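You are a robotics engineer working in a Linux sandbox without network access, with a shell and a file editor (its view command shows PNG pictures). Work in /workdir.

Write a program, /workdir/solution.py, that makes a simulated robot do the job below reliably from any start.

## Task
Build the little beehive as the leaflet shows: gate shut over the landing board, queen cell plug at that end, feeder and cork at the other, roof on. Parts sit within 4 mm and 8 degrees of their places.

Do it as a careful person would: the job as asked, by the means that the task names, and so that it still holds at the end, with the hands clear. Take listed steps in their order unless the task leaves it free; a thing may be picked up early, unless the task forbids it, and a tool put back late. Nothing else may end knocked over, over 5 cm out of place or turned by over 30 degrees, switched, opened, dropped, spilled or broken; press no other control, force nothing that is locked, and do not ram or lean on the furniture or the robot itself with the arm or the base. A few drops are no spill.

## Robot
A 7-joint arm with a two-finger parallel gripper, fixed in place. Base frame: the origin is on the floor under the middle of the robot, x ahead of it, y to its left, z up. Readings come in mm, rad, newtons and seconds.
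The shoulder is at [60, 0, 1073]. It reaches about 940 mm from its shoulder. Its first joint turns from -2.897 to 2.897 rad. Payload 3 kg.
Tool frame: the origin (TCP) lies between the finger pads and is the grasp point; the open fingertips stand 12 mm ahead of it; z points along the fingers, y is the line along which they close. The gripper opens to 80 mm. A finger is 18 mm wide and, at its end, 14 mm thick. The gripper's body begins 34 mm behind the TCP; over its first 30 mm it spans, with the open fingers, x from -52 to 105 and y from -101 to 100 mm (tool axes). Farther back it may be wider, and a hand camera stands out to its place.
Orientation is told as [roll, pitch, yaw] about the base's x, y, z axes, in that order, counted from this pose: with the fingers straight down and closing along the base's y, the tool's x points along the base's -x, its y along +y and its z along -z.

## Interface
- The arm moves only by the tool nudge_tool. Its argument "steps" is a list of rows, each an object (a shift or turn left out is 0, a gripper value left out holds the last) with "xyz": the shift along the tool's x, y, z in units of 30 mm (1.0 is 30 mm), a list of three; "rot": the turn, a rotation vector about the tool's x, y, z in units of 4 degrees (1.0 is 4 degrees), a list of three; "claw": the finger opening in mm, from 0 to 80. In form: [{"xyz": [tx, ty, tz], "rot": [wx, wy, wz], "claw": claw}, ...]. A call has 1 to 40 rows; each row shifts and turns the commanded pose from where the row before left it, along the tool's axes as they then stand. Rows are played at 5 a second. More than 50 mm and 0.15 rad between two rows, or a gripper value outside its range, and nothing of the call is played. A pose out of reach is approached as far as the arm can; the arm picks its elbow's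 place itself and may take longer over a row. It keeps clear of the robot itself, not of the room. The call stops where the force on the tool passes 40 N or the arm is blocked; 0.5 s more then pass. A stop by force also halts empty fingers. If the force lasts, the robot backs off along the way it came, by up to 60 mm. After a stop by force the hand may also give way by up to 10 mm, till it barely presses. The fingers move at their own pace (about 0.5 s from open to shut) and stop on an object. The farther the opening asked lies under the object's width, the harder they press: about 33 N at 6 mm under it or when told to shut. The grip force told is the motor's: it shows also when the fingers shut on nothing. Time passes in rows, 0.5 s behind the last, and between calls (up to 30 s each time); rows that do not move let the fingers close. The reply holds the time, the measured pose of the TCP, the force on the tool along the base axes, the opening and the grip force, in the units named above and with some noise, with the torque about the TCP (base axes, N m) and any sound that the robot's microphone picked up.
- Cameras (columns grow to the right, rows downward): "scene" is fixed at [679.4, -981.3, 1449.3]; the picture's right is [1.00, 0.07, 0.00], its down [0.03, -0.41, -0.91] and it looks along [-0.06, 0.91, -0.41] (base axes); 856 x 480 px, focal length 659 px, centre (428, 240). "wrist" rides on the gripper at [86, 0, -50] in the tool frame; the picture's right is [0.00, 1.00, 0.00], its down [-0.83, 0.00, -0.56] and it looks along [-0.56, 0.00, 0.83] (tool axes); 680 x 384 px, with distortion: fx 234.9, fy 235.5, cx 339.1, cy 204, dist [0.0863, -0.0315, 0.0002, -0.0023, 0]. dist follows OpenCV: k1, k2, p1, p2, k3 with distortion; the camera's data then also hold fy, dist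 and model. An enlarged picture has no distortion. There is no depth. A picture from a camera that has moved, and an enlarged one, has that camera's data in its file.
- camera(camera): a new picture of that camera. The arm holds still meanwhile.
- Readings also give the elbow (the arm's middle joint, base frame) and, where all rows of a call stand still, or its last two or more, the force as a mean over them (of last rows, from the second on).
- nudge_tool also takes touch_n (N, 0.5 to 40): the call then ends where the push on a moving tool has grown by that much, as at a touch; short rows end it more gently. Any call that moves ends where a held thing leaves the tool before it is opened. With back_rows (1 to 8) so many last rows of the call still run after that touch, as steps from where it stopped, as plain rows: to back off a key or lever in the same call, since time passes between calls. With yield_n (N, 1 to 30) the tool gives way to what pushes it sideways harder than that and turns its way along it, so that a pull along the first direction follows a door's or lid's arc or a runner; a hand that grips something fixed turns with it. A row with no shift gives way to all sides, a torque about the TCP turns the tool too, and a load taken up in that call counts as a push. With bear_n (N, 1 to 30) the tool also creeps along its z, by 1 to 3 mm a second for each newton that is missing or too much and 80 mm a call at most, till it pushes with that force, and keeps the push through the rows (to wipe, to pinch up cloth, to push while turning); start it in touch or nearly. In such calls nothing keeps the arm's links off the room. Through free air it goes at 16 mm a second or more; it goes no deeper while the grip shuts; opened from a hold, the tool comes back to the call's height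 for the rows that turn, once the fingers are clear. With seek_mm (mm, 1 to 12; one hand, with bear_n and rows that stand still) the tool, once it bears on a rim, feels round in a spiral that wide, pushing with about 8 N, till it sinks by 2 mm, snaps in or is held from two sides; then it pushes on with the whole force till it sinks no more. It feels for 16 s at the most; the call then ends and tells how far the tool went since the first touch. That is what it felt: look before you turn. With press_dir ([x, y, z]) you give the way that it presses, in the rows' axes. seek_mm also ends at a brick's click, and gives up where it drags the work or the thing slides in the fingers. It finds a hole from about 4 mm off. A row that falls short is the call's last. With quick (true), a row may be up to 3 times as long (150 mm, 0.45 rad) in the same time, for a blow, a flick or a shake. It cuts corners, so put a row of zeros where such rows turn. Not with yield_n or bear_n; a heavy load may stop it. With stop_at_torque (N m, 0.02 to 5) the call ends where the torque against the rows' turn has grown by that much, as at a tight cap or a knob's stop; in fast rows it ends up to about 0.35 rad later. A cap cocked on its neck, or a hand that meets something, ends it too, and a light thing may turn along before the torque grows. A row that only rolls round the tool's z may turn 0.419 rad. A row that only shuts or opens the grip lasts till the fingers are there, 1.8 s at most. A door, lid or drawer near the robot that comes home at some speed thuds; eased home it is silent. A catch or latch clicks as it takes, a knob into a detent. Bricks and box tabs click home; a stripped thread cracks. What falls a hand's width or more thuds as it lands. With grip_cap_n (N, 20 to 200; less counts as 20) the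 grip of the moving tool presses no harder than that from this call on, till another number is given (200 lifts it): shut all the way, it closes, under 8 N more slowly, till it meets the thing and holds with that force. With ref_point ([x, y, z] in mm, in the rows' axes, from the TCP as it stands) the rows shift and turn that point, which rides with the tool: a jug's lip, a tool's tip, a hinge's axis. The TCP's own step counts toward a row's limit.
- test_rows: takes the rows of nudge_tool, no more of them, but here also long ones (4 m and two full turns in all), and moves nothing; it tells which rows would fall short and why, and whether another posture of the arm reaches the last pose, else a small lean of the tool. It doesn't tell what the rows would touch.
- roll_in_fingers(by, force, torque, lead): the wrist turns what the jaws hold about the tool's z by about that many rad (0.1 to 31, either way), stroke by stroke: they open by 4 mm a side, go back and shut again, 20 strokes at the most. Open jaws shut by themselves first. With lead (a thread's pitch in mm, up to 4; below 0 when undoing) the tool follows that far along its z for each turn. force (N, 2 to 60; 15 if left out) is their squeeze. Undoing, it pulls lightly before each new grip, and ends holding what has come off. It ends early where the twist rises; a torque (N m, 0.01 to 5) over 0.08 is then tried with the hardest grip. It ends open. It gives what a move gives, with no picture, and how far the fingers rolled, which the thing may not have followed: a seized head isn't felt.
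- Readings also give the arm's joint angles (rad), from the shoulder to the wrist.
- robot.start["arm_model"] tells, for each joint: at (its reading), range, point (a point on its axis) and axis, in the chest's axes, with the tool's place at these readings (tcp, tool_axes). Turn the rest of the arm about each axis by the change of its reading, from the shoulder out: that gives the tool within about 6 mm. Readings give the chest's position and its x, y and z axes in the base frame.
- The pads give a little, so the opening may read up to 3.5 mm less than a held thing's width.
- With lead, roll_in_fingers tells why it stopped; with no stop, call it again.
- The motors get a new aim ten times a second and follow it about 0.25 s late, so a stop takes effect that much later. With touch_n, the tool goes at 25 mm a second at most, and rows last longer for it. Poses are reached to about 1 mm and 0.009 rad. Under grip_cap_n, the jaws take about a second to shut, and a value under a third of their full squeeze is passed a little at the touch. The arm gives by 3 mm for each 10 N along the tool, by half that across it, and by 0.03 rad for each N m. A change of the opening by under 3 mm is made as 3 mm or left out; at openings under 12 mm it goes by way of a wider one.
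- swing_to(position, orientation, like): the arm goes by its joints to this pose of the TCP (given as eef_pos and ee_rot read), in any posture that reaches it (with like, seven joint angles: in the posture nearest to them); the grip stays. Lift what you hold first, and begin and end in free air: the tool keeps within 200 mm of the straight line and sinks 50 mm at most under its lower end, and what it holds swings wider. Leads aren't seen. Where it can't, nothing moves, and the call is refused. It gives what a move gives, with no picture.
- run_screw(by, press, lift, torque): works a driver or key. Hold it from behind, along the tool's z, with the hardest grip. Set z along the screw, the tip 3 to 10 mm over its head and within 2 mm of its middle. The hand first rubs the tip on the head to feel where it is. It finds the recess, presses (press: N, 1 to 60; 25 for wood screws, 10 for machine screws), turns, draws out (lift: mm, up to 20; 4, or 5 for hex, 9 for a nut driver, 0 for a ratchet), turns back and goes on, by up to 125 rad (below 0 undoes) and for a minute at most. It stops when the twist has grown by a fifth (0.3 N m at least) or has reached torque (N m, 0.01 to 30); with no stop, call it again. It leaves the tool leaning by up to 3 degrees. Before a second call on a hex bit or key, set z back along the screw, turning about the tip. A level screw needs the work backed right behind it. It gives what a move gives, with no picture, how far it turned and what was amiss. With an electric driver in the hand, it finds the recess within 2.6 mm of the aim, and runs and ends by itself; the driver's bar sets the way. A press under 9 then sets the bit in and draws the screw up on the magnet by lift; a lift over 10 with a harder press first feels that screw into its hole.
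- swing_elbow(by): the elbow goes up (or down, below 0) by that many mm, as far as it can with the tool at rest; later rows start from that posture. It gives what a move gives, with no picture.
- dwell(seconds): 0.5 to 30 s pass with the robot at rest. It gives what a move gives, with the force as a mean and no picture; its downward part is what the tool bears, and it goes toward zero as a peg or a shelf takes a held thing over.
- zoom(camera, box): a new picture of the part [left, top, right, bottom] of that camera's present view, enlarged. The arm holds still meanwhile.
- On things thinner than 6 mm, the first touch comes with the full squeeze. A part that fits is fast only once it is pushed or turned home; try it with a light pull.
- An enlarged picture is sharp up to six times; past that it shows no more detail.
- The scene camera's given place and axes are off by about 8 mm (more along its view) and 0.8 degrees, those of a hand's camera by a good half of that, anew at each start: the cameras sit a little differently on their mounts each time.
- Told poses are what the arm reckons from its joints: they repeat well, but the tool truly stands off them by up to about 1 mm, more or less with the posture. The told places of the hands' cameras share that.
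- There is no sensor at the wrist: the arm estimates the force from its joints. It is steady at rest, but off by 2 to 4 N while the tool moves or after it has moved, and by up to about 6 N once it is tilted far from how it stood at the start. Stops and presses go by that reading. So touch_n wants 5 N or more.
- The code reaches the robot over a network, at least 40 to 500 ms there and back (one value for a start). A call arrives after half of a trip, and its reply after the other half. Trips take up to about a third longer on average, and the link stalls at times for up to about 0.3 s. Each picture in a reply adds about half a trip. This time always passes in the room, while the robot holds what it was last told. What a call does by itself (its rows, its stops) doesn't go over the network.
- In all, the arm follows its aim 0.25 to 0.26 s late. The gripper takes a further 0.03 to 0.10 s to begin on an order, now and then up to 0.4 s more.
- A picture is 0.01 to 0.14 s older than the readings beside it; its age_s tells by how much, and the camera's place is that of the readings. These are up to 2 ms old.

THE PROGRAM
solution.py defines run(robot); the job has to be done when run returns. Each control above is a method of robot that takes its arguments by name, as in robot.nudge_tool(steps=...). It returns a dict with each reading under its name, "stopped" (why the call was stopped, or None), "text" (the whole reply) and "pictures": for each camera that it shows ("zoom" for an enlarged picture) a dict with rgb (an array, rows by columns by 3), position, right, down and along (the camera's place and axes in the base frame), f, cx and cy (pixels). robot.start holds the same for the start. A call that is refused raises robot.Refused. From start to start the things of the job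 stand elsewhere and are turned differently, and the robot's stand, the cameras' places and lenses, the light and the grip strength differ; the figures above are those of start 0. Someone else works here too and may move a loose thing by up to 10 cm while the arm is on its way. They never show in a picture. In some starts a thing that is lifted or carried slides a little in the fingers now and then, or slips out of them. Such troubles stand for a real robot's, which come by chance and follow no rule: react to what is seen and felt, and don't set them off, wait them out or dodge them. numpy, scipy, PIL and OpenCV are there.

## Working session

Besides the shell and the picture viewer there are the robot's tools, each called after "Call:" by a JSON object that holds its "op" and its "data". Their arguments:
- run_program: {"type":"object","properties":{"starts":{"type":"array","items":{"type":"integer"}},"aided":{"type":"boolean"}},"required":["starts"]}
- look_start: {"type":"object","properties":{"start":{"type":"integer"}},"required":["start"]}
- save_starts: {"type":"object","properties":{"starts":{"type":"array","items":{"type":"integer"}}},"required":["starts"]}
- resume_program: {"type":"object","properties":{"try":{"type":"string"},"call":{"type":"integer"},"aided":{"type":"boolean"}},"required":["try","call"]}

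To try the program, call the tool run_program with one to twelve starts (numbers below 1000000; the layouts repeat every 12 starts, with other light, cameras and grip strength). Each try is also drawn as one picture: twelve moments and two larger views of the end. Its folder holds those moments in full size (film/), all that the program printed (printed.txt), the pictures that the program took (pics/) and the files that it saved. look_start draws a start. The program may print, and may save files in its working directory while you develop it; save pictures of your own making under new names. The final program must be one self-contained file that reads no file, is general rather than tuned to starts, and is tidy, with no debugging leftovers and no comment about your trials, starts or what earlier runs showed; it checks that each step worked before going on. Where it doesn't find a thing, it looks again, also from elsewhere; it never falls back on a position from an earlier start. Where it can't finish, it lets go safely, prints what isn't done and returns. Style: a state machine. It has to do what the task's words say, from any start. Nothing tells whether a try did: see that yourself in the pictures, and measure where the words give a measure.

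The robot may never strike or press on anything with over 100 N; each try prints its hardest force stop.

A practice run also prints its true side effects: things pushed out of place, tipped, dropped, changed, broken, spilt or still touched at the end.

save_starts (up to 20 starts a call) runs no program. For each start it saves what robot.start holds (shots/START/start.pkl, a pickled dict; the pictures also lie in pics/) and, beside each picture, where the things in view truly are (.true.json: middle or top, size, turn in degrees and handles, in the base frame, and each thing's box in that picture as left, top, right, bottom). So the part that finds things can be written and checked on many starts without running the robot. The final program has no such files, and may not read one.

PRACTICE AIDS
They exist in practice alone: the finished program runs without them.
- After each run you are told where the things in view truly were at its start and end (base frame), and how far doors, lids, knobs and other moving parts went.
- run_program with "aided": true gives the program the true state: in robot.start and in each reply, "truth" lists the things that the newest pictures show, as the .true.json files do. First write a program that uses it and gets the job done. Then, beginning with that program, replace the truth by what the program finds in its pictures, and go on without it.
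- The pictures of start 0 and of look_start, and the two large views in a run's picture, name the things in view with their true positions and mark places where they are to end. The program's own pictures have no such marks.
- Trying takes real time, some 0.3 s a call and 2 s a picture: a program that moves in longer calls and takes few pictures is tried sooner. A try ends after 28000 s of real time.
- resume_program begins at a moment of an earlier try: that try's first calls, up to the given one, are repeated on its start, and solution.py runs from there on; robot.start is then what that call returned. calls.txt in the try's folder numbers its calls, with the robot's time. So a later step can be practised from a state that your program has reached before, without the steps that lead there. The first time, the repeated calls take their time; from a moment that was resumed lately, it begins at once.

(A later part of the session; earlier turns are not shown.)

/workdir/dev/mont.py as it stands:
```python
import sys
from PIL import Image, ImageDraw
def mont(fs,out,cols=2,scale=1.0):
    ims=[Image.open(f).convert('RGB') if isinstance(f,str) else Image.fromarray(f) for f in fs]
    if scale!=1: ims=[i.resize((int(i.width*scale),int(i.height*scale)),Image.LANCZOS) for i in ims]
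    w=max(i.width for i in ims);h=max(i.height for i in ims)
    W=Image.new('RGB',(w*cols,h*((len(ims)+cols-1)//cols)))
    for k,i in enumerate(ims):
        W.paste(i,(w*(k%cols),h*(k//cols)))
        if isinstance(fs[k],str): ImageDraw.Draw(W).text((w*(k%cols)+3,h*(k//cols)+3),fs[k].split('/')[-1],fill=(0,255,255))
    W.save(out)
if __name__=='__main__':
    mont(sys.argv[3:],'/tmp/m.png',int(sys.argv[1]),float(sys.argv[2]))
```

```bash
cd /workdir; for s in 49 50 51 55 58; do echo == $s; W=200 ./lg 020_start$s | grep -n "" | awk -F: '/STATE grasp gate/{f=1} f' | head -24; done
```

```text
== 49
54:[142 506s] STATE grasp gate
55:[145 512s]   sight gate 1.2 [-0.33  0.15 -0.4   0.16  0.12  1.8 ]
56:[148 516s]   gap 35.3
57:[152 526s]   line 25 miss 0.87 [-0.03 -0.87 -0.97 -0.09  0.13  0.01] merit 0.72 grip [-1.23 -0.43  0.88 -0.28  0.01 -0.03] anchor 0.00 [0. 0. 0.]
58:[153 531s]   down (0, 0) height -1.0 [0.2 0.7 1.5]
59:[161 541s]   sight gate 1.07 [ 0.07 -1.4   0.04 -0.11  0.05 -0.12]
60:[162 542s]   route hold [   0.     -0.62   92.5   100.18 -100.18   42.52] tool polar [ 47.99 415.54 761.66   0.37  -0.41  42.  ] berth entrance [ 45.6  767.43 903.61  -0.03  -0.8  177.59]
61:[162 542s] STATE grasp gate
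62:[165 546s]   sight gate 1.0 [-2.11  0.24  1.78 -0.41  1.3  -0.19]
63:[168 550s]   gap 35.3
64:[170 561s]   text: time: 316.1 | eef_pos: [369.9, 329.8, 974.8] | ee_rot: [-0.623, 0.093, 2.758] | ft_force: [-1.6, -1.0, 0.0] | moment: [-0.47, -0.22, -0.22] | finger_gap: 35.3 | grasp_force: 21.9 | 
65:[170 561s] SETBACK the arm did not arrive (out of reach)
66:[170 561s] STATE recover gate
67:[171 562s]   text: time: 316.9 | eef_pos: [368.4, 330.2, 979.1] | ee_rot: [-0.63, 0.098, 2.758] | ft_force: [-0.9, -0.6, 0.1] | moment: [-0.4, -0.16, -0.15] | finger_gap: 35.3 | grasp_force: 22.1 | jo
68:[172 565s]   text: time: 318.9 | eef_pos: [345.5, 304.7, 987.0] | ee_rot: [-0.63, 0.199, 2.842] | ft_force: [-2.5, -0.4, -0.3] | moment: [-0.48, -0.29, -0.07] | finger_gap: 35.3 | grasp_force: 22.4 | 
69:[172 565s] SETBACK the arm did not arrive (out of reach)
70:[172 565s] STATE recover gate
71:[174 567s]   text: time: 320.8 | eef_pos: [345.5, 306.0, 990.4] | ee_rot: [-0.637, 0.206, 2.839] | ft_force: [-2.2, 0.1, -0.1] | moment: [-0.48, -0.23, -0.02] | finger_gap: 35.3 | grasp_force: 22.2 | 
72:[174 567s] SETBACK the arm did not arrive (out of reach)
73:[174 567s] STATE give_up gate
== 50
50:[134 484s] STATE grasp gate
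51:[137 489s]   sight gate 1.15 [ 0.49 -2.89 -2.34  1.02 -0.   -1.21]
52:[137 489s] STATE drag gate
53:[137 493s]   drag [ 30.37 408.22 761.03   0.    -0.     0.27] [-32.11  34.89   0.  ]
54:[140 500s]   sight gate 1.04 [-2.32  1.19  2.44 -0.49 -0.39 -2.03]
55:[148 509s]   sight gate 1.12 [-3.37 -0.47  4.54  3.44 -0.76  4.64]
56:[148 509s]   dragged [-29.16  34.98   0.65] [ 3.44 -0.76  4.64]
57:[148 510s] STATE drag gate
58:[148 514s] SETBACK there is no grip on the gate
59:[148 514s] STATE recover gate
60:[156 530s]   refound [379.83 244.83 743.43] [-0.81  0.54  0.22]
61:[161 540s]   sight gate 1.08 [-0.01 -0.61 -0.1  -0.21 -0.01  1.23]
62:[161 540s] STATE drag gate
63:[161 549s]   drag [ 37.13 403.58 764.76   0.    -0.     0.29] [-48.06  51.82   0.  ]
64:[164 557s]   sight gate 1.1 [ 0.4   1.31  0.81 -0.07 -0.01  0.29]
65:[172 566s]   sight gate 1.15 [-3.84 -2.93  9.98  0.67 -0.09 -0.75]
66:[172 566s]   dragged [-47.47  52.9   -0.7 ] [ 0.67 -0.09 -0.75]
67:[173 567s]   route hold [   0.     -0.62   92.5   100.18 -100.18   42.52] tool polar [ 54.01 398.68 760.35  -0.55  -0.01 -87.02] berth entrance [ 41.73 648.97 902.13  -0.09  -0.8  173.68]
68:[173 567s] STATE grasp gate
69:[176 573s]   sight gate 0.99 [ 1.13  0.42 -1.94 -0.15  0.17 -1.1 ]
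70:[179 577s]   gap 35.2
71:[181 581s]   text: time: 331.7 | eef_pos: [296.0, 321.0, 901.8] | ee_rot: [-0.004, -0.55, -0.578] | ft_force: [0.5, 0.7, -1.0] | moment: [-0.14, 0.03, -0.13] | finger_gap: 35.2 | grasp_force: 41.8 | j
72:[181 581s] SETBACK the arm did not arrive (out of reach)
73:[181 581s] STATE recover gate
== 51
57:[147 503s] STATE grasp gate
58:[150 507s]   sight gate 0.94 [-0.28 -0.24 -1.29  0.18  0.13  2.99]
59:[153 510s]   gap 35.2
60:[157 524s]   SLID
61:[157 524s]   line 88.7 miss 14.98 [-3.85 14.75  7.06 10.23  0.22  0.63] merit 0.83 grip [  4.66   0.14  -2.15  -0.04 -10.31   0.02] anchor 0.27 [ 3.51  1.75 -0.39]
62:[159 526s]   line 88.7 miss 4.51 [-1.24  4.34  0.99  2.68  0.21 -0.56] merit 0.72 grip [  4.63   0.1   -2.07  -0.13 -11.03   0.09] anchor 0.97 [-0.47 -0.26  0.35]
63:[161 529s]   line 88.7 miss 0.41 [ 0.16  0.34 -0.7  -0.84  0.    0.05] merit 0.78 grip [ 3.31  0.13 -2.96 -0.01 -8.88  0.11] anchor 0.81 [ 0.07  0.24 -0.02]
64:[163 532s]   line 13.700000000000003 miss 3.11 [ 3.09  1.6   0.48  2.04 -0.4  -0.43] merit 0.75 grip [  4.56   0.1   -2.02  -0.12 -11.04   0.13] anchor 0.81 [-2.95 -0.26  0.05]
65:[165 534s]   line 13.700000000000003 miss 0.47 [-0.47  0.05  0.12  0.43  0.56 -0.04] merit 0.75 grip [  4.58   0.08  -2.03  -0.25 -11.09  -0.03] anchor 0.90 [ 0.4  -0.11  0.06]
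66:[167 537s]   line 13.700000000000003 miss 0.43 [ 0.43 -0.32  0.09  0.13 -0.01 -0.04] merit 0.77 grip [  4.64   0.11  -2.06  -0.13 -11.09   0.11] anchor 0.92 [-0.11 -0.07  0.04]
67:[168 540s]   down (0, 0) height 2.0 [0.1 1.5 0.8]
68:[171 544s] STATE check gate
69:[176 551s]   measure hive 0.62 [-0.11  0.53 -0.09] [0.2  0.27 0.27] [-0.02 -3.11 -0.34] 1.5
70:[176 551s] SETBACK the gate is not at its place
71:[176 551s] STATE recover gate
72:[184 567s]   refound [515.35 219.07 756.83] [-0.6  -0.78 -0.17]
73:[189 577s]   sight gate 0.92 [ 0.11 -1.15 -0.24 -1.81 -0.35 -2.89]
74:[190 582s]   route hold [  0.     2.    68.    78.39 -78.39  62.91] tool polar [ 24.4  483.57 763.35   0.22  -0.29  27.87] berth None [ 36.04 434.48 759.76   0.    -0.    23.96]
75:[190 582s] STATE grasp gate
76:[193 585s]   sight gate 0.82 [-0.1   0.66  0.86  0.72  0.24  3.74]
77:[195 587s]   sight gate 0.84 [-0.13 -0.28 -0.07  0.05 -0.01 -0.12]
78:[198 591s]   gap 35.2
79:[202 600s]   line 25 miss 3.17 [ 0.67 -2.83 -0.83 -2.79 -0.58  1.09] merit 0.68 grip [-0.03  0.06 -0.36  0.9   3.09  0.07] anchor 0.00 [0. 0. 0.]
80:[204 602s]   line 25 miss 0.89 [-0.65 -0.77  0.24 -1.02  0.32  0.24] merit 0.67 grip [-0.59  0.12 -0.59  0.94  3.46 -0.07] anchor 0.00 [0. 0. 0.]
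== 55
50:[134 468s] STATE grasp gate
51:[137 473s]   sight gate 1.02 [-0.11  0.06 -0.18  0.79  0.01 -2.37]
52:[140 477s]   gap 35.4
53:[142 484s]   text: time: 251.0 | eef_pos: [392.0, 206.8, 938.8] | ee_rot: [0.002, -0.539, -0.431] | ft_force: [-0.4, 0.5, 0.1] | moment: [-0.08, 0.29, -0.11] | finger_gap: 35.4 | grasp_force: 22.7 | j
54:[142 484s] SETBACK the arm did not arrive (out of reach)
55:[142 484s] STATE recover gate
56:[144 486s]   text: time: 252.6 | eef_pos: [392.1, 206.8, 938.6] | ee_rot: [0.002, -0.539, -0.431] | ft_force: [-0.4, 0.6, 0.0] | moment: [-0.1, 0.28, -0.11] | finger_gap: 35.4 | grasp_force: 22.9 | jo
57:[144 486s] SETBACK the arm did not arrive (out of reach)
58:[144 486s] STATE recover gate
59:[146 488s]   text: time: 254.2 | eef_pos: [392.1, 207.2, 939.4] | ee_rot: [0.002, -0.539, -0.431] | ft_force: [-0.3, -0.6, -0.7] | moment: [-0.02, 0.29, -0.1] | finger_gap: 35.4 | grasp_force: 23.2 | 
60:[146 488s] SETBACK the arm did not arrive (out of reach)
61:[146 488s] STATE give_up gate
== 58
62:[154 512s] STATE grasp gate
63:[157 516s]   sight gate 0.79 [-0.18 -0.17  0.45  0.51 -0.13 -0.4 ]
64:[158 517s]   text: time: 268.6 | eef_pos: [455.9, 157.0, 824.5] | ee_rot: [-0.005, -0.534, 0.461] | ft_force: [-0.8, -1.6, 1.2] | moment: [0.06, -0.08, 0.08] | finger_gap: 52.0 | grasp_force: 0.0 | jo
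65:[158 517s] SETBACK the arm did not arrive (out of reach)
66:[158 517s] STATE recover gate
67:[166 531s]   refound [512.09 184.43 744.76] [-0.87 -0.42  0.26]
68:[171 541s]   sight gate 1.05 [-0.13  0.75  0.48  2.12  0.12 -0.12]
69:[172 542s]   route hold [   0.     -0.62   92.5   100.18 -100.18   42.52] tool polar [ 21.78 443.27 761.55   0.05  -0.54   4.19] berth entrance [ 27.01 573.2  901.96  -0.26   0.76  18.56]
70:[172 542s] STATE grasp gate
71:[175 546s]   sight gate 0.87 [-0.03  0.17 -1.38  0.15 -0.1   0.25]
72:[176 547s]   text: time: 299.4 | eef_pos: [456.8, 157.7, 822.6] | ee_rot: [0.005, -0.532, 0.454] | ft_force: [-1.1, -0.8, -0.5] | moment: [0.21, -0.05, 0.06] | finger_gap: 52.0 | grasp_force: 0.1 | jo
73:[176 547s] SETBACK the arm did not arrive (out of reach)
74:[176 547s] STATE recover gate
75:[184 563s]   refound [512.06 184.62 744.3 ] [-0.87 -0.42  0.26]
76:[189 573s]   sight gate 1.04 [0.03 1.11 0.56 1.67 0.12 0.26]
77:[190 574s]   route hold [   0.     -0.62   92.5   100.18 -100.18   42.52] tool polar [ 21.77 443.42 761.95   0.05  -0.53   4.2 ] berth entrance [ 27.01 573.2  901.96  -0.26   0.76  18.56]
78:[190 574s] STATE grasp gate
79:[193 578s]   sight gate 0.86 [-0.19 -0.38 -1.49  0.32 -0.04  0.19]
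80:[194 579s]   text: time: 331.4 | eef_pos: [458.6, 157.6, 821.6] | ee_rot: [0.012, -0.531, 0.447] | ft_force: [-0.6, -0.9, -0.6] | moment: [0.12, -0.1, 0.01] | finger_gap: 52.0 | grasp_force: 0.1 | joi
81:[194 579s] SETBACK the arm did not arrive (out of reach)
82:[194 579s] STATE give_up gate
```

```bash
cd /workdir; for s in 48 56; do echo == $s; W=200 ./lg 020_start$s | awk '/STATE grasp first cover/{f=1} f' | head -60; done
```

```text
== 48
[348 908s] STATE grasp first cover
[351 911s]   sight cover 1.06 [ 0.2  -0.01 -1.18  0.09 -0.    0.07]
[354 916s]   gap 56.2
[358 925s]   line 55 miss 0.62 [ 0.49 -0.02 -0.13  0.08  0.06 -0.25] merit 0.94 grip [-0.24 -0.2   0.46 -0.13 -0.03  0.23] anchor 0.61 [0.03 0.16 0.05]
[360 929s]   line 8 miss 1.26 [-0.02 -0.7  -0.26  0.08  0.03  0.39] merit 0.87 grip [-0.27 -0.19  0.46 -0.1  -0.01  0.2 ] anchor 0.64 [-0.18  0.35 -0.1 ]
[362 933s]   line 8 miss 0.68 [ 0.63  0.25 -0.36  0.24  0.01 -0.1 ] merit 0.91 grip [-0.3  -0.21  0.47 -0.26 -0.02  0.19] anchor 0.60 [0.12 0.11 0.  ]
[364 936s]   line 8 miss 0.20 [ 0.04 -0.14 -0.12 -0.27 -0.1  -0.04] merit 0.90 grip [-0.3  -0.2   0.47 -0.24 -0.02  0.19] anchor 0.65 [ 0.08 -0.07 -0.02]
[365 939s]   down (0, 0) height 0.7 [ 0.  -1.6 -1.7]
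[368 943s] STATE check first cover
[373 950s]   measure hive 0.65 [ 0.03 -0.14  0.05] [0.97 0.31 0.97 0.75] [-0.52 17.56 -0.21] 0.2
[373 950s] STATE shove first cover
[379 962s]   shoved [-2.2 -5.  -2.3] [ 0.42 -0.44  0.13  0.19  0.25  0.03]
[381 965s] STATE check first cover
[386 973s]   measure hive 0.75 [-0.17 -0.16  0.  ] [0.37 0.89 0.31 0.33] [-0.09 -0.89 -0.17] 0.5
[386 973s] CHECKPOINT 386 10 table 740.3
[387 975s]   route hold [  0.   0.  17.   0. 180.   0.] tool polar [ 25.2  764.32 757.39  -0.     0.    23.84] berth hive [ 32.41 567.39 888.92  -0.    -0.   105.63]
[387 975s] STATE grasp second cover
[390 979s]   sight cover 0.87 [ 0.19  0.17 -0.98 -0.04  0.02  0.15]
[393 984s]   gap 56.6
[397 998s]   line 45 miss 1.92 [-0.43 -1.66  0.12 -0.02  0.58  0.19] merit 0.73 grip [ 0.42 -0.2   0.22  0.01  0.25 -0.36] anchor 0.77 [ 0.19 -0.19 -0.03]
[399 1003s]   line 6 miss 0.44 [ 0.1  -0.39  0.23 -0.05 -0.    0.03] merit 0.77 grip [ 0.43 -0.2   0.17 -0.07  0.24 -0.34] anchor 0.72 [0.16 0.36 0.05]
[400 1007s]   down (0, 0) height 0.1 [-0.7  2.1  0.1]
[403 1012s] STATE check second cover
[408 1019s]   measure hive 0.66 [-0.21 -0.21 -0.01] [0.58 0.56 0.77 0.95] [-0.51 -7.13  7.61] 19.6
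[408 1019s] STATE shove second cover
[414 1029s]   shoved [2.1 4.  0.3] [-0.99  0.31 -1.43 -0.2  -0.13  0.1 ]
[416 1032s] STATE check second cover
[421 1039s]   measure hive 0.69 [-0.04  1.25  0.12] [0.92 0.66 0.92 0.89] [-0.52 -5.04  7.45] 19.3
[421 1040s] STATE shove second cover
[427 1050s]   shoved [3.5 4.4 0.2] [-0.87  1.01 -1.75 -0.38 -0.27 -0.01]
[429 1053s] STATE check second cover
[434 1060s]   measure hive 0.70 [0.31 1.18 0.19] [0.92 0.66 0.92 0.9 ] [-0.56 -5.04  7.45] 19.3
[434 1060s] STATE shove second cover
[440 1071s]   shoved [ 2.   3.  -0.7] [-1.33  0.93 -1.81 -0.23 -0.16  0.07]
[442 1074s] STATE check second cover
[447 1081s]   measure hive 0.71 [0.03 1.42 0.15] [0.92 0.66 0.92 0.89] [-0.59 -5.04  7.48] 19.3
[447 1081s] STATE shove second cover
[453 1092s]   shoved [ 3.4  4.2 -0.3] [-2.27  0.43 -1.68 -0.12 -0.12  0.22]
[455 1095s] STATE check second cover
[460 1102s]   measure hive 0.69 [-0.06  0.1   0.  ] [0.89 0.63 0.55 0.86] [-0.58 -5.12  7.34] 19.3
[460 1102s] STATE shove second cover
[466 1113s]   shoved [ 3.3  5.  -0.4] [-2.36 -0.04 -0.98  0.17 -0.16  0.11]
[468 1115s] STATE check second cover
[473 1122s]   measure hive 0.69 [0.03 0.35 0.05] [0.9  0.63 0.57 0.88] [-0.59 -5.12  7.23] 19.1
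[473 1123s] STATE shove second cover
[479 1133s]   shoved [3.3 4.8 0.6] [-2.12 -0.49 -2.08 -0.01 -0.28 -0.01]
[481 1136s] STATE check second cover
[486 1144s]   measure hive 0.69 [0.29 0.56 0.13] [0.91 0.66 0.91 0.89] [-0.57 -5.16  7.24] 19.1
[486 1144s] STATE shove second cover
[492 1154s]   shoved [ 2.8  2.8 -0.8] [-1.65  0.55 -1.43 -0.12 -0.22 -0.  ]
[494 1157s] STATE check second cover
[499 1164s]   measure hive 0.70 [0.21 1.2  0.16] [0.96 0.69 0.96 0.94] [-0.61 -5.08  7.42] 19.0
[499 1164s] STATE shove second cover
[505 1174s]   shoved [3.2 2.9 1.5] [-1.7   0.26 -1.1  -0.23 -0.28  0.05]
[507 1177s] STATE check second cover
[512 1184s]   measure hive 0.69 [-0.16  0.91  0.08] [0.91 0.65 0.91 0.89] [-0.61 -5.14  7.37] 19.0
[512 1184s] STATE shove second cover
[518 1195s]   shoved [ 3.7  5.1 -1.1] [-1.66  0.44 -1.73 -0.12 -0.38  0.01]
[520 1198s] STATE check second cover
[525 1206s]   measure hive 0.69 [0.32 1.14 0.22] [0.93 0.66 0.92 0.9 ] [-0.63 -5.05  7.58] 19.2
== 56
[397 1035s] STATE grasp first cover
[400 1039s]   sight cover 0.95 [ 0.13  0.04 -0.64 -0.05 -0.04  0.05]
[403 1044s]   gap 0.0
[405 1046s] SETBACK the fingers missed the first cover
[405 1046s] STATE recover first cover
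[413 1059s]   refound [764.36 228.85 747.95] [ 0. -0.  1.]
[413 1059s] STATE drag first cover
[413 1064s]   drag [ 18.01 740.65 767.85   0.     0.    90.  ] [-63.57 -66.5    0.  ]
[416 1073s]   sight cover 1.01 [ 0.14  0.25 -0.13 -0.06  0.08  0.04]
[424 1090s]   sight cover 1.26 [12.02 -1.5  -0.09  0.13  0.   -0.07]
[424 1091s]   dragged [-63.42 -64.19  -0.09] [ 0.13  0.   -0.07]
[425 1092s]   route hold [   0.    0.   17. -180.    0.    0.] tool polar [ 14.39 661.78 756.83   0.    -0.    31.87] berth hive [ 32.23 714.01 877.8    0.     0.    13.94]
[425 1092s] STATE grasp first cover
[428 1096s]   sight cover 1.01 [-0.03 -0.04  0.15 -0.03  0.04  0.08]
[431 1101s]   gap 56.8
[435 1114s]   line 55 miss 0.77 [-0.51  0.59  0.92  0.18 -0.05  0.13] merit 0.82 grip [ 0.1  -0.58 -0.32  0.27  0.15 -0.06] anchor 0.66 [0.21 0.21 0.03]
[437 1119s]   line 8 miss 1.18 [ 1.1  -0.02 -0.13  0.2  -0.04  0.15] merit 0.87 grip [ 0.07 -0.56 -0.39  0.31  0.12 -0.06] anchor 0.69 [-0.04 -0.33 -0.04]
[439 1124s]   line 8 miss 0.73 [-0.26 -0.26 -0.29 -0.11 -0.43 -0.33] merit 0.88 grip [ 0.07 -0.55 -0.41  0.31  0.11 -0.07] anchor 0.70 [-0.04  0.13 -0.  ]
[441 1129s]   line 8 miss 0.48 [-0.33 -0.24 -0.4  -0.22  0.27  0.17] merit 0.86 grip [ 0.07 -0.55 -0.42  0.32  0.1  -0.06] anchor 0.70 [-0.1   0.12 -0.01]
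[443 1133s]   line 8 miss 0.37 [-0.15  0.14  0.49  0.15 -0.03  0.17] merit 0.88 grip [ 0.07 -0.55 -0.41  0.3   0.11 -0.07] anchor 0.70 [-0.03  0.02 -0.01]
[444 1138s]   down (0, 0) height -0.2 [-1.5  0.1 -1.8]
[447 1142s] STATE check first cover
[452 1150s]   measure hive 0.63 [0.05 0.24 0.07] [0.92 0.31 0.92 0.68] [-0.22 17.03 -0.43] 0.3
[452 1150s] STATE shove first cover
[458 1163s]   shoved [ 0.1 -0.7  0.7] [-0.81 -0.8  -0.03  0.06 -0.28  0.19]
[460 1166s] STATE check first cover
[465 1174s]   measure hive 0.75 [-0.05 -0.09 -0.03] [0.36 0.97 0.38 0.35] [-0.17 -0.52 -0.6 ] 0.4
[465 1174s] CHECKPOINT 465 10 table 740.6
[465 1174s] STATE drag second cover
[465 1178s]   drag [  0.8  714.8  768.51   0.    -0.     0.  ] [ 2.29 32.45  0.  ]
[468 1187s]   sight cover 0.9 [ 0.81 -0.09 -0.63 -0.02  0.09 -0.03]
[476 1200s]   sight cover 1.22 [-0.8  -3.3  -0.07  0.07 -0.07 -0.71]
[476 1200s]   dragged [ 4.96 29.14 -0.07] [ 0.07 -0.07 -0.71]
[477 1202s]   route hold [  0.   0.  17.   0. 180.   0.] tool polar [  3.17 720.34 757.01  -0.     0.   127.04] berth hive [ 29.62 722.94 889.77   0.     0.    16.55]
[477 1202s] STATE grasp second cover
[480 1207s]   sight cover 1.03 [-0.33 -0.32 -0.14 -0.06 -0.05 -0.02]
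[483 1213s]   gap 56.8
[487 1227s]   line 45 miss 0.76 [ 0.74  0.28 -1.27 -0.38  0.07  0.04] merit 0.81 grip [-0.54 -0.52  0.33  0.36 -0.07 -0.01] anchor 0.73 [ 0.21 -0.54 -0.01]
[489 1233s]   line 6 miss 0.19 [ 0.04 -0.17  1.02 -0.05 -0.18 -0.01] merit 0.80 grip [-0.51 -0.52  0.25  0.45 -0.12 -0.01] anchor 0.75 [-0.19  0.37  0.02]
[490 1237s]   down (0, 0) height -0.5 [-1.3 -0.2  1.1]
[493 1243s] STATE check second cover
[498 1251s]   measure hive 0.63 [ 0.05 -0.07 -0.01] [0.55 0.6  0.72 0.95] [ 0.52 -5.55  6.89] 18.2
[498 1251s] STATE shove second cover
[504 1261s]   shoved [-4.7  3.8  0.3] [-3.01 -1.03 -1.1   0.05 -0.27 -0.3 ]
[506 1264s] STATE check second cover
[511 1271s]   measure hive 0.65 [-0.3   1.55 -0.01] [0.92 0.69 0.65 0.89] [ 0.3  -4.86  7.15] 18.6
[511 1272s] STATE shove second cover
[517 1282s]   shoved [-3.7  3.   2.2] [-3.61 -0.96 -0.92 -0.05 -0.3  -0.14]
[519 1287s] STATE check second cover
[524 1293s]   measure hive 0.64 [ 0.12  0.59 -0.07] [0.94 0.71 0.63 0.93] [ 0.61 -4.88  7.19] 18.8
[524 1293s] STATE shove second cover
[530 1302s]   shoved [-5.9  2.6  1.9] [-3.65 -0.42 -0.6   0.06 -0.62 -0.5 ]
[532 1304s] STATE check second cover
[537 1311s]   measure hive 0.63 [-0.05  0.92  0.07] [0.91 0.69 0.65 0.91] [ 0.64 -4.81  7.35] 19.0
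[537 1311s] STATE shove second cover
[543 1320s]   shoved [-4.1  2.2  1.6] [-3.54 -0.6  -1.27  0.08  0.06 -0.14]
[545 1322s] STATE check second cover
[550 1330s]   measure hive 0.63 [ 0.02  1.1  -0.1 ] [0.89 0.67 0.87 0.87] [ 0.58 -4.69  7.55] 19.0
[550 1330s] STATE shove second cover
[556 1342s]   shoved [-5.5  3.9  0.7] [-3.79 -0.97 -0.98  0.26 -0.17 -0.24]
```

```bash
cd /workdir; ls runs/020_start48/v40* runs/020_start48/v39* runs/020_start48/v42*; python3 dev/mont.py 2 0.55 runs/020_start48/v399* runs/020_start48/v408_check0* runs/020_start48/v408_check1* runs/020_start48/v386_check1*
```

```text
runs/020_start48/v390_sight_cover.jpg
runs/020_start48/v397_line_cover.jpg
runs/020_start48/v399_line_cover.jpg
runs/020_start48/v408_check0_cover.jpg
runs/020_start48/v408_check1_cover.jpg
runs/020_start48/v421_check0_cover.jpg
runs/020_start48/v421_check1_cover.jpg
```

View /tmp/m.png

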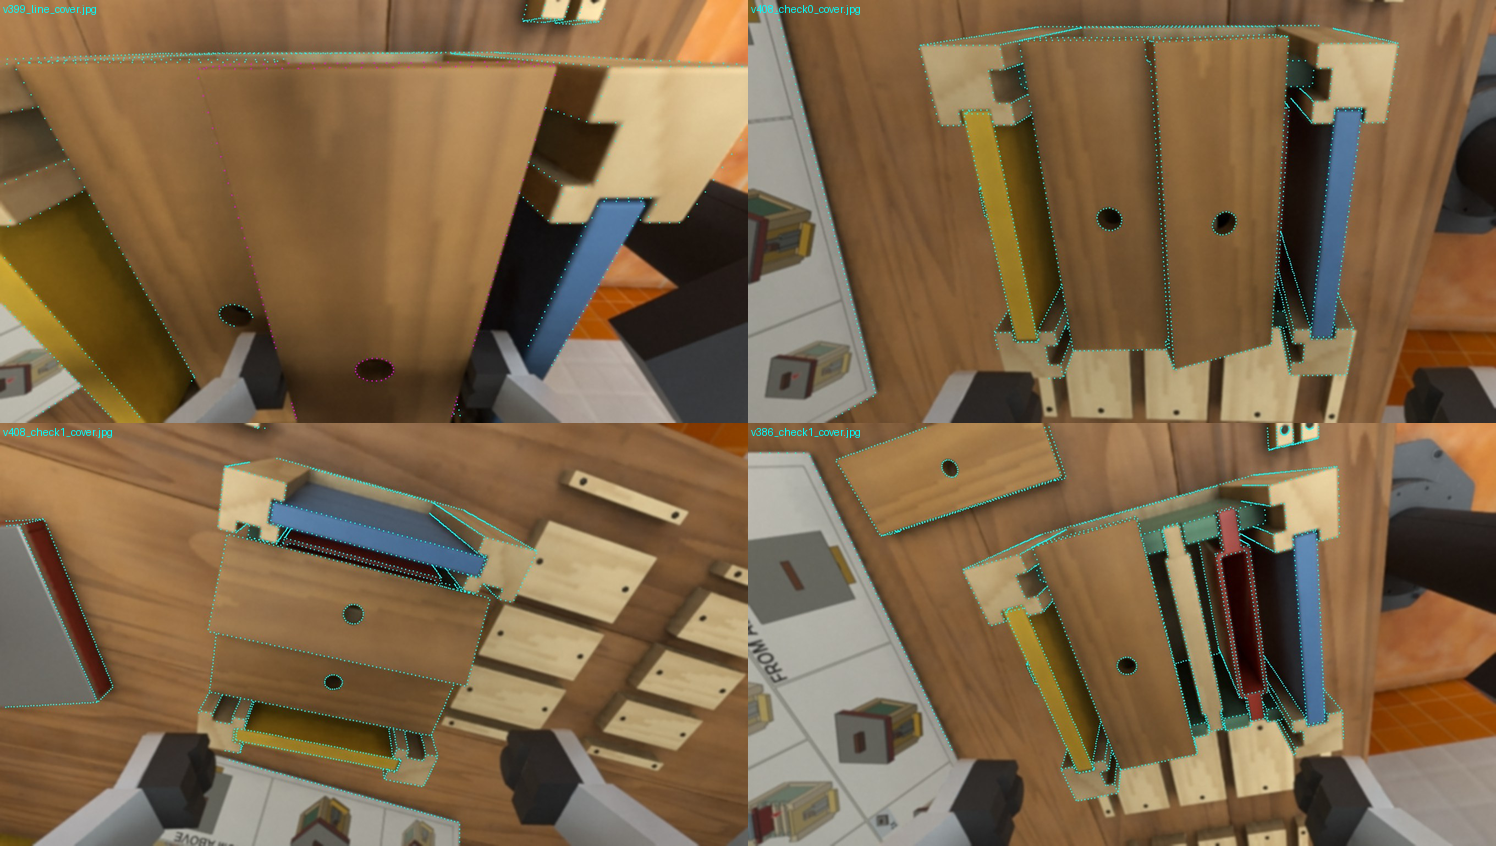

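```bash
cd /workdir; sed -n 150,160p runs/020_start58/calls.txt | cut -c1-400; grep "text:" runs/020_start58/log.txt | head -1 | cut -c1-900; grep -rn "would fall" --include=*.txt runs | head -3 | cut -c1-600; for s in 52 54 57 59; do echo == $s; W=170 ./lg 020_start$s | tail -n 22; done
```

```text
150 258.5 s nudge_tool
151 258.6 s zoom
152 262.5 s nudge_tool
153 262.6 s zoom
154 263.7 s test_rows
155 264.6 s nudge_tool
156 267.4 s nudge_tool
157 267.5 s zoom
158 268.6 s nudge_tool
159 270.4 s nudge_tool
160 271.4 s nudge_tool
[158 517s]   text: time: 268.6 | eef_pos: [455.9, 157.0, 824.5] | ee_rot: [-0.005, -0.534, 0.461] | ft_force: [-0.8, -1.6, 1.2] | moment: [0.06, -0.08, 0.08] | finger_gap: 52.0 | grasp_force: 0.0 | joint angles: [0.157, 0.335, 0.192, 2.857, -0.003, -0.574, -0.133] | elbow: [236.0, 44.0, 1345.0] | out of reach, approached as far as the 
runs/004_start3/printed.txt:21:{'stopped': None, 'text': 'would fall short: row 1 (row 1: the arm is stretched; short by 134.0 mm and 0.122 rad; no clear posture reaches the last pose from here)', 'would fall short': 'row 1 (row 1: the arm is stretched; short by 134.0 mm and 0.122 rad; no clear posture reaches the last pose from here)', 'truth': [{'name': 'hive floor', 'centre': [593.0, 309.0, 816.0], 'size': [162.0, 208.0, 152.0], 'yaw': -43.0, 'tilt': 0, 'foot_top_z': [740.0, 892.0]}, {'name': 'notched side wall', 'centre': [421.0, 407.0, 790.0], 'size': [129.0, 11.0, 100.0], 'yaw': -45.0, '
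== 52
[93 390s]   line 148 miss 1.66 [-1.61  1.25 -0.28  0.26  0.66 -0.17] merit 0.82 grip [-0.38  0.37  0.16  0.12 -0.75  0.11] anchor 0.78 [ 0.4  -0.06  0.06]
[95 393s]   line 132 miss 1.28 [-0.14 -0.92 -0.01 -0.21  0.    0.37] merit 0.79 grip [-0.3   0.38  0.08  0.1  -0.76  0.08] anchor 0.78 [-0.17  0.11 -0.02]
[97 395s]   line 132 miss 1.05 [-0.09 -0.92 -0.1  -0.21  0.01 -0.13] merit 0.81 grip [-0.28  0.38  0.05  0.1  -0.76  0.07] anchor 0.79 [ 0.24  0.04 -0.01]
[99 398s]   line 132 miss 0.49 [ 0.48 -0.11  0.5  -0.21  0.01 -0.13] merit 0.80 grip [-0.3   0.38  0.07  0.1  -0.77  0.08] anchor 0.78 [ 0.02  0.02 -0.  ]
[100 409s]   down (0, 0) height 1.2 [-0.2  0.9  1. ]
[103 413s] STATE check entrance wall
[108 420s]   measure hive 0.76 [-0.92 -0.04 -0.24] [0.98 0.98 0.98] [ 0.02 -0.12 -0.3 ] 0.2
[108 420s] CHECKPOINT 108 3 table 740.0
[109 421s]   route hold [  0.    0.  111.9   0.  180.    0. ] tool polar [ 51.93 688.13 851.86   0.    -0.01  83.16] berth hive [ 35.77 644.08 875.59   0.     0.   101.08
[109 421s] STATE grasp blue wall
[112 425s]   sight blue 1.31 [-0.17  0.52 -0.48  0.12 -0.06 -0.02]
[115 429s]   gap 10.8
[119 438s]   line 148 miss 1.14 [ 1.12  0.82 -0.03 -0.    0.06 -0.23] merit 0.91 grip [-1.16  0.42  0.44  0.01 -0.15  0.03] anchor 0.77 [ 0.18  0.12 -0.05]
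[121 441s]   line 132 miss 0.91 [ 0.74  0.77  0.21 -0.1  -0.52  0.14] merit 0.90 grip [-0.87  0.43  0.35  0.01 -0.5   0.01] anchor 0.78 [-0.16 -0.16 -0.03]
[123 444s]   line 132 miss 0.38 [ 0.21 -0.23 -0.33  0.2   0.17  0.14] merit 0.88 grip [-1.11  0.41  0.45  0.01 -0.23  0.03] anchor 0.76 [ 0.05 -0.01  0.01]
[124 457s]   down (0, 0) height -0.2 [ 0.8 -0.3  4. ]
[127 461s] STATE check blue wall
[132 467s]   measure hive 0.71 [ 0.18 -0.03 -0.06] [1.35 1.35 1.35] [ 0.88  0.26 -0.51] 0.4
[132 468s] CHECKPOINT 132 4 table 740.0
[137 476s]   sight gate 0.0 [-0.  0. -0. -0.  0. -0.]
[137 476s] SETBACK the gate is not where it was
[137 476s] STATE recover gate
== 54
[155 529s] STATE grasp gate
[158 532s]   sight gate 1.2 [-0.67 -4.64 -1.79 -2.3   0.05 -5.9 ]
[160 534s]   sight gate 1.27 [0.45 0.22 0.72 0.82 0.08 0.15]
[163 537s]   gap 35.0
[167 548s]   line 25 miss 3.17 [-0.25 -3.13 -0.53 -3.09 -0.2   0.12] merit 0.75 grip [-0.13 -0.19 -0.49 -0.5  -3.05 -0.1 ] anchor 0.00 [0. 0. 0.]
[169 550s]   line 25 miss 0.74 [-0.17 -0.37  0.64 -0.63  0.28  0.39] merit 0.78 grip [-0.12 -0.11 -0.57 -0.33 -3.14 -0.16] anchor 0.00 [0. 0. 0.]
[170 553s]   down (0, 0) height -0.5 [1.  1.9 2.5]
[178 565s]   sight gate 1.17 [-0.97 -2.51 -1.58 -0.99  0.37  2.78]
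[179 566s]   route hold [  0.     0.66  93.09  96.85 -96.85  46.2 ] tool polar [ 11.67 693.26 778.47  -0.42  -0.14 -65.51] berth entrance [ 36.44 544.89 903.12  -0.22   0
[179 566s] STATE grasp gate
[182 570s]   sight gate 1.07 [ 0.46  1.28 -3.12  0.69 -0.01 -2.2 ]
[184 572s]   sight gate 1.12 [-0.   -0.52 -0.27 -0.02 -0.02 -0.58]
[186 574s]   stop: stopped in row 4: the arm was blocked (forearm on something outside); the commanded pose is now the measured one [-0.8  0.7  0.4]
[187 575s] SETBACK the fingers met something at the gate
[187 575s] STATE recover gate
[195 588s]   refound [665.01 106.61 757.61] [ 0.7  -0.71 -0.06]
[200 597s]   sight gate 0.77 [-0.37 -0.25  0.08 -2.52  0.17 -2.51]
[201 602s]   route hold [  0.     7.18  20.    78.39  78.39 -62.91] tool polar [ 11.88 601.   774.4    0.17   0.16 -57.02] berth None [  6.44 723.65 770.22   0.     0.   
[201 602s] STATE grasp gate
[204 606s]   sight gate 0.57 [ 0.34  0.37  0.39  0.83 -0.32  0.27]
[204 606s] SETBACK the gate is not where it was
[204 606s] STATE give_up gate
== 57
[452 966s]   line 25 miss 0.67 [ 0.25 -0.62  0.27  0.03 -0.39  0.01] merit 0.59 grip [-0.57 -0.25 -2.47 -0.68  1.56  0.11] anchor 0.00 [0. 0. 0.]
[453 968s]   down (0.7, 0) height 17.2 [ 0.4 -1.3  0.8]
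[456 971s]   line 25 miss 1.05 [ 0.67  1.01  0.14  0.1  -0.21 -0.04] merit 0.59 grip [-0.26 -0.3  -2.83 -0.57  1.39  0.16] anchor 0.00 [0. 0. 0.]
[457 973s]   down (-0.7, 0) height 17.7 [0.8 0.  0. ]
[460 977s]   line 25 miss 0.50 [ 0.5  -0.45 -0.69  0.02 -0.47  0.  ] merit 0.60 grip [-0.34 -0.29 -2.47 -0.49  2.06  0.11] anchor 0.00 [0. 0. 0.]
[461 979s]   down (0, 0.7) height 17.4 [ 1.7 -0.2 -1.1]
[464 982s]   SLID
[464 982s]   line 25 miss 0.46 [-0.37  0.08 -0.15  0.34 -0.04  0.04] merit 0.73 grip [-0.21 -0.21 -2.41 -0.12  2.13 -0.05] anchor 0.00 [0. 0. 0.]
[465 984s]   down (0, -0.7) height 17.4 [ 2.1  1.2 -0.4]
[468 987s]   line 25 miss 0.83 [ 0.63  0.73 -0.12  0.4  -0.14  0.12] merit 0.74 grip [-0.17 -0.12 -2.57 -0.07  2.23 -0.14] anchor 0.00 [0. 0. 0.]
[469 989s]   down (0, 0) height 17.5 [ 2.   0.3 -1.2]
[472 992s]   line 25 miss 0.42 [ 0.22 -0.26 -0.58 -0.18  0.07  0.19] merit 0.71 grip [-0.24 -0.05 -2.5  -0.05  2.35 -0.22] anchor 0.00 [0. 0. 0.]
[473 994s]   down (1.2, 1.2) height 17.4 [ 1.3  1.2 -0.4]
[476 998s]   line 25 miss 0.65 [ 0.1  -0.37  0.32 -0.13 -0.04 -0.32] merit 0.70 grip [-0.23 -0.04 -2.66 -0.02  2.44 -0.22] anchor 0.00 [0. 0. 0.]
[477 1000s]   down (-1.2, -1.2) height 17.5 [ 1.2  0.7 -0.4]
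[480 1003s]   line 25 miss 1.60 [ 1.58 -0.75 -0.68  0.12 -0.48  0.13] merit 0.71 grip [-0.4   0.02 -2.57 -0.03  2.85 -0.27] anchor 0.00 [0. 0. 0.]
[482 1006s]   line 25 miss 0.45 [0.06 0.34 0.17 0.04 0.02 0.13] merit 0.71 grip [-0.38  0.05 -2.56 -0.03  2.86 -0.29] anchor 0.00 [0. 0. 0.]
[483 1008s]   down (1.2, -1.2) height 17.5 [ 0.8  0.  -1.6]
[486 1011s]   line 25 miss 0.44 [-0.34 -0.32 -0.12 -0.01 -0.02  0.1 ] merit 0.71 grip [-0.45 -0.   -2.78 -0.04  2.88 -0.25] anchor 0.00 [0. 0. 0.]
[487 1014s]   down (-1.2, 1.2) height 17.4 [1.3 1.2 0.4]
[488 1015s] SETBACK the feeder does not go in
[488 1015s] STATE give_up feeder
== 59
[231 681s] STATE grasp second frame
[234 685s]   sight frame 1.18 [-0.96 -1.2  -0.32 -0.6   0.46  0.18]
[237 689s]   gap 13.5
[241 700s]   line 110 miss 1.90 [ 0.39  1.76 -2.09  1.82 -0.56 -0.13] merit 0.84 grip [ 0.03 -0.63  0.06 -1.89 -0.38  0.  ] anchor 0.76 [-0.02 -0.26 -0.01]
[243 704s]   line 15 miss 1.30 [ 1.27  0.66  0.09 -0.01 -0.29  0.26] merit 0.90 grip [ 0.03 -0.65 -0.06 -1.86 -0.5   0.02] anchor 0.72 [ 0.05 -0.18  0.  ]
[245 708s]   line 15 miss 0.57 [ 0.51  0.31  0.33  0.36 -0.33 -0.27] merit 0.92 grip [ 0.03 -0.68 -0.39 -1.89 -0.9   0.05] anchor 0.71 [ 0.16  0.17 -0.01]
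[247 711s]   line 15 miss 0.40 [ 0.23 -0.18  0.43  0.01 -0.08  0.23] merit 0.92 grip [ 0.03 -0.69 -0.46 -1.89 -0.98  0.06] anchor 0.72 [-0.25 -0.08 -0.  ]
[248 715s]   down (0, 0) height 1.4 [-0.3  0.8  2. ]
[251 720s] STATE check second frame
[256 726s]   measure hive 0.72 [ 0.32 -1.99 -0.01] [1.1 1.1 1.1] [-0.11  0.49  0.26] 0.1
[256 727s] CHECKPOINT 256 7 table 740.3
[257 728s]   route hold [  0.    0.   83.8   0.  180.    0. ] tool polar [ 73.68 742.95 825.59  -0.01  -0.02  61.26] berth hive [ 44.52 576.09 862.07  -0.    -0.    84.01
[257 728s] STATE grasp third frame
[260 732s]   sight frame 1.17 [-1.27 -0.74 -0.71 -0.2   0.59  0.12]
[263 737s]   gap 13.2
[265 742s]   stop: stopped in row 8: the held thing left the tool; the commanded pose is now the measured one [-0.6  1.6  0. ]
[265 742s] SETBACK the arm did not arrive (stopped in row 8: the held thing left the tool; the commanded pose is now the measured one)
[265 742s] STATE recover third frame
[265 742s] SETBACK the third frame slipped out of the fingers
[265 742s] STATE recover third frame
[292 778s] SETBACK the frame is not in sight
[292 778s] STATE give_up third frame
```

```bash
cd /workdir; ls runs/020_start59/film runs/020_start52/v137* runs/020_start54/v184* runs/020_start57/v486*; python3 dev/mont.py 2 0.55 runs/020_start52/v137* runs/020_start54/v184* runs/020_start57/v486* runs/020_start59/v260*; grep -n "265 " runs/020_start59/log.txt | cut -c1-400; grep "186 " runs/020_start54/log.txt | cut -c1-500; cat runs/020_start52/printed.txt | tail -20 | cut -c1-300
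```

```text
runs/020_start52/v137_sight_gate.jpg
runs/020_start54/v184_sight_gate.jpg
runs/020_start57/v486_line_feeder.jpg

runs/020_start59/film:
00_0s.png
01_24s.png
02_76s.png
03_100s.png
04_124s.png
05_167s.png
06_197s.png
07_246s.png
08_291s.png
09_367s.png
10_430s.png
11_518s.png
176:[265 742s]   stop: stopped in row 8: the held thing left the tool; the commanded pose is now the measured one [-0.6  1.6  0. ]
177:[265 742s]   off [ 44.52 576.09 972.07  -0.    -0.    84.01] [-274.26  -44.31  -29.17    0.84    0.07   -5.48] (np.float64(220.01987090652568), np.float64(124.98545660531562))
178:[265 742s] SETBACK the arm did not arrive (stopped in row 8: the held thing left the tool; the commanded pose is now the measured one)
179:[265 742s] STATE recover third frame
180:[265 742s] SETBACK the third frame slipped out of the fingers
181:[265 742s] STATE recover third frame
[186 574s]   stop: stopped in row 4: the arm was blocked (forearm on something outside); the commanded pose is now the measured one [-0.8  0.7  0.4]
[186 574s]   off [ 11.41 694.16 777.39  -0.42  -0.18 -66.52] [ -7.59   0.66 -21.24  -0.54   0.32   0.15] (np.float64(131.76432797332143), np.float64(52.481817732832624))
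    else: Builder(robot).run()
          ~~~~~~~~~~~~~~~~~~^^
  File "solution.py", line 1644, in run
    state = state()
  File "solution.py", line 1979, in recover
    scene.refind(part)
    ~~~~~~~~~~~~^^^^^^
  File "solution.py", line 1174, in refind
    for merit, found in search(body.kind, chart, self.bodies):
                        ~~~~~~^^^^^^^^^^^^^^^^^^^^^^^^^^^^^^^
  File "solution.py", line 946, in search
    fit(body, views, others, spread(4, 4, 1.5, *[LEANS.get(kind, 0.1)] * 2, 4))
    ~~~^^^^^^^^^^^^^^^^^^^^^^^^^^^^^^^^^^^^^^^^^^^^^^^^^^^^^^^^^^^^^^^^^^^^^^^^
  File "solution.py", line 757, in fit
    settle({body: doubt}, views, others)
    ~~~~~~^^^^^^^^^^^^^^^^^^^^^^^^^^^^^^
  File "solution.py", line 720, in settle
    bodies, camera = list(doubts), views[0].camera
                                   ~~~~~^^^
IndexError: list index out of range
```

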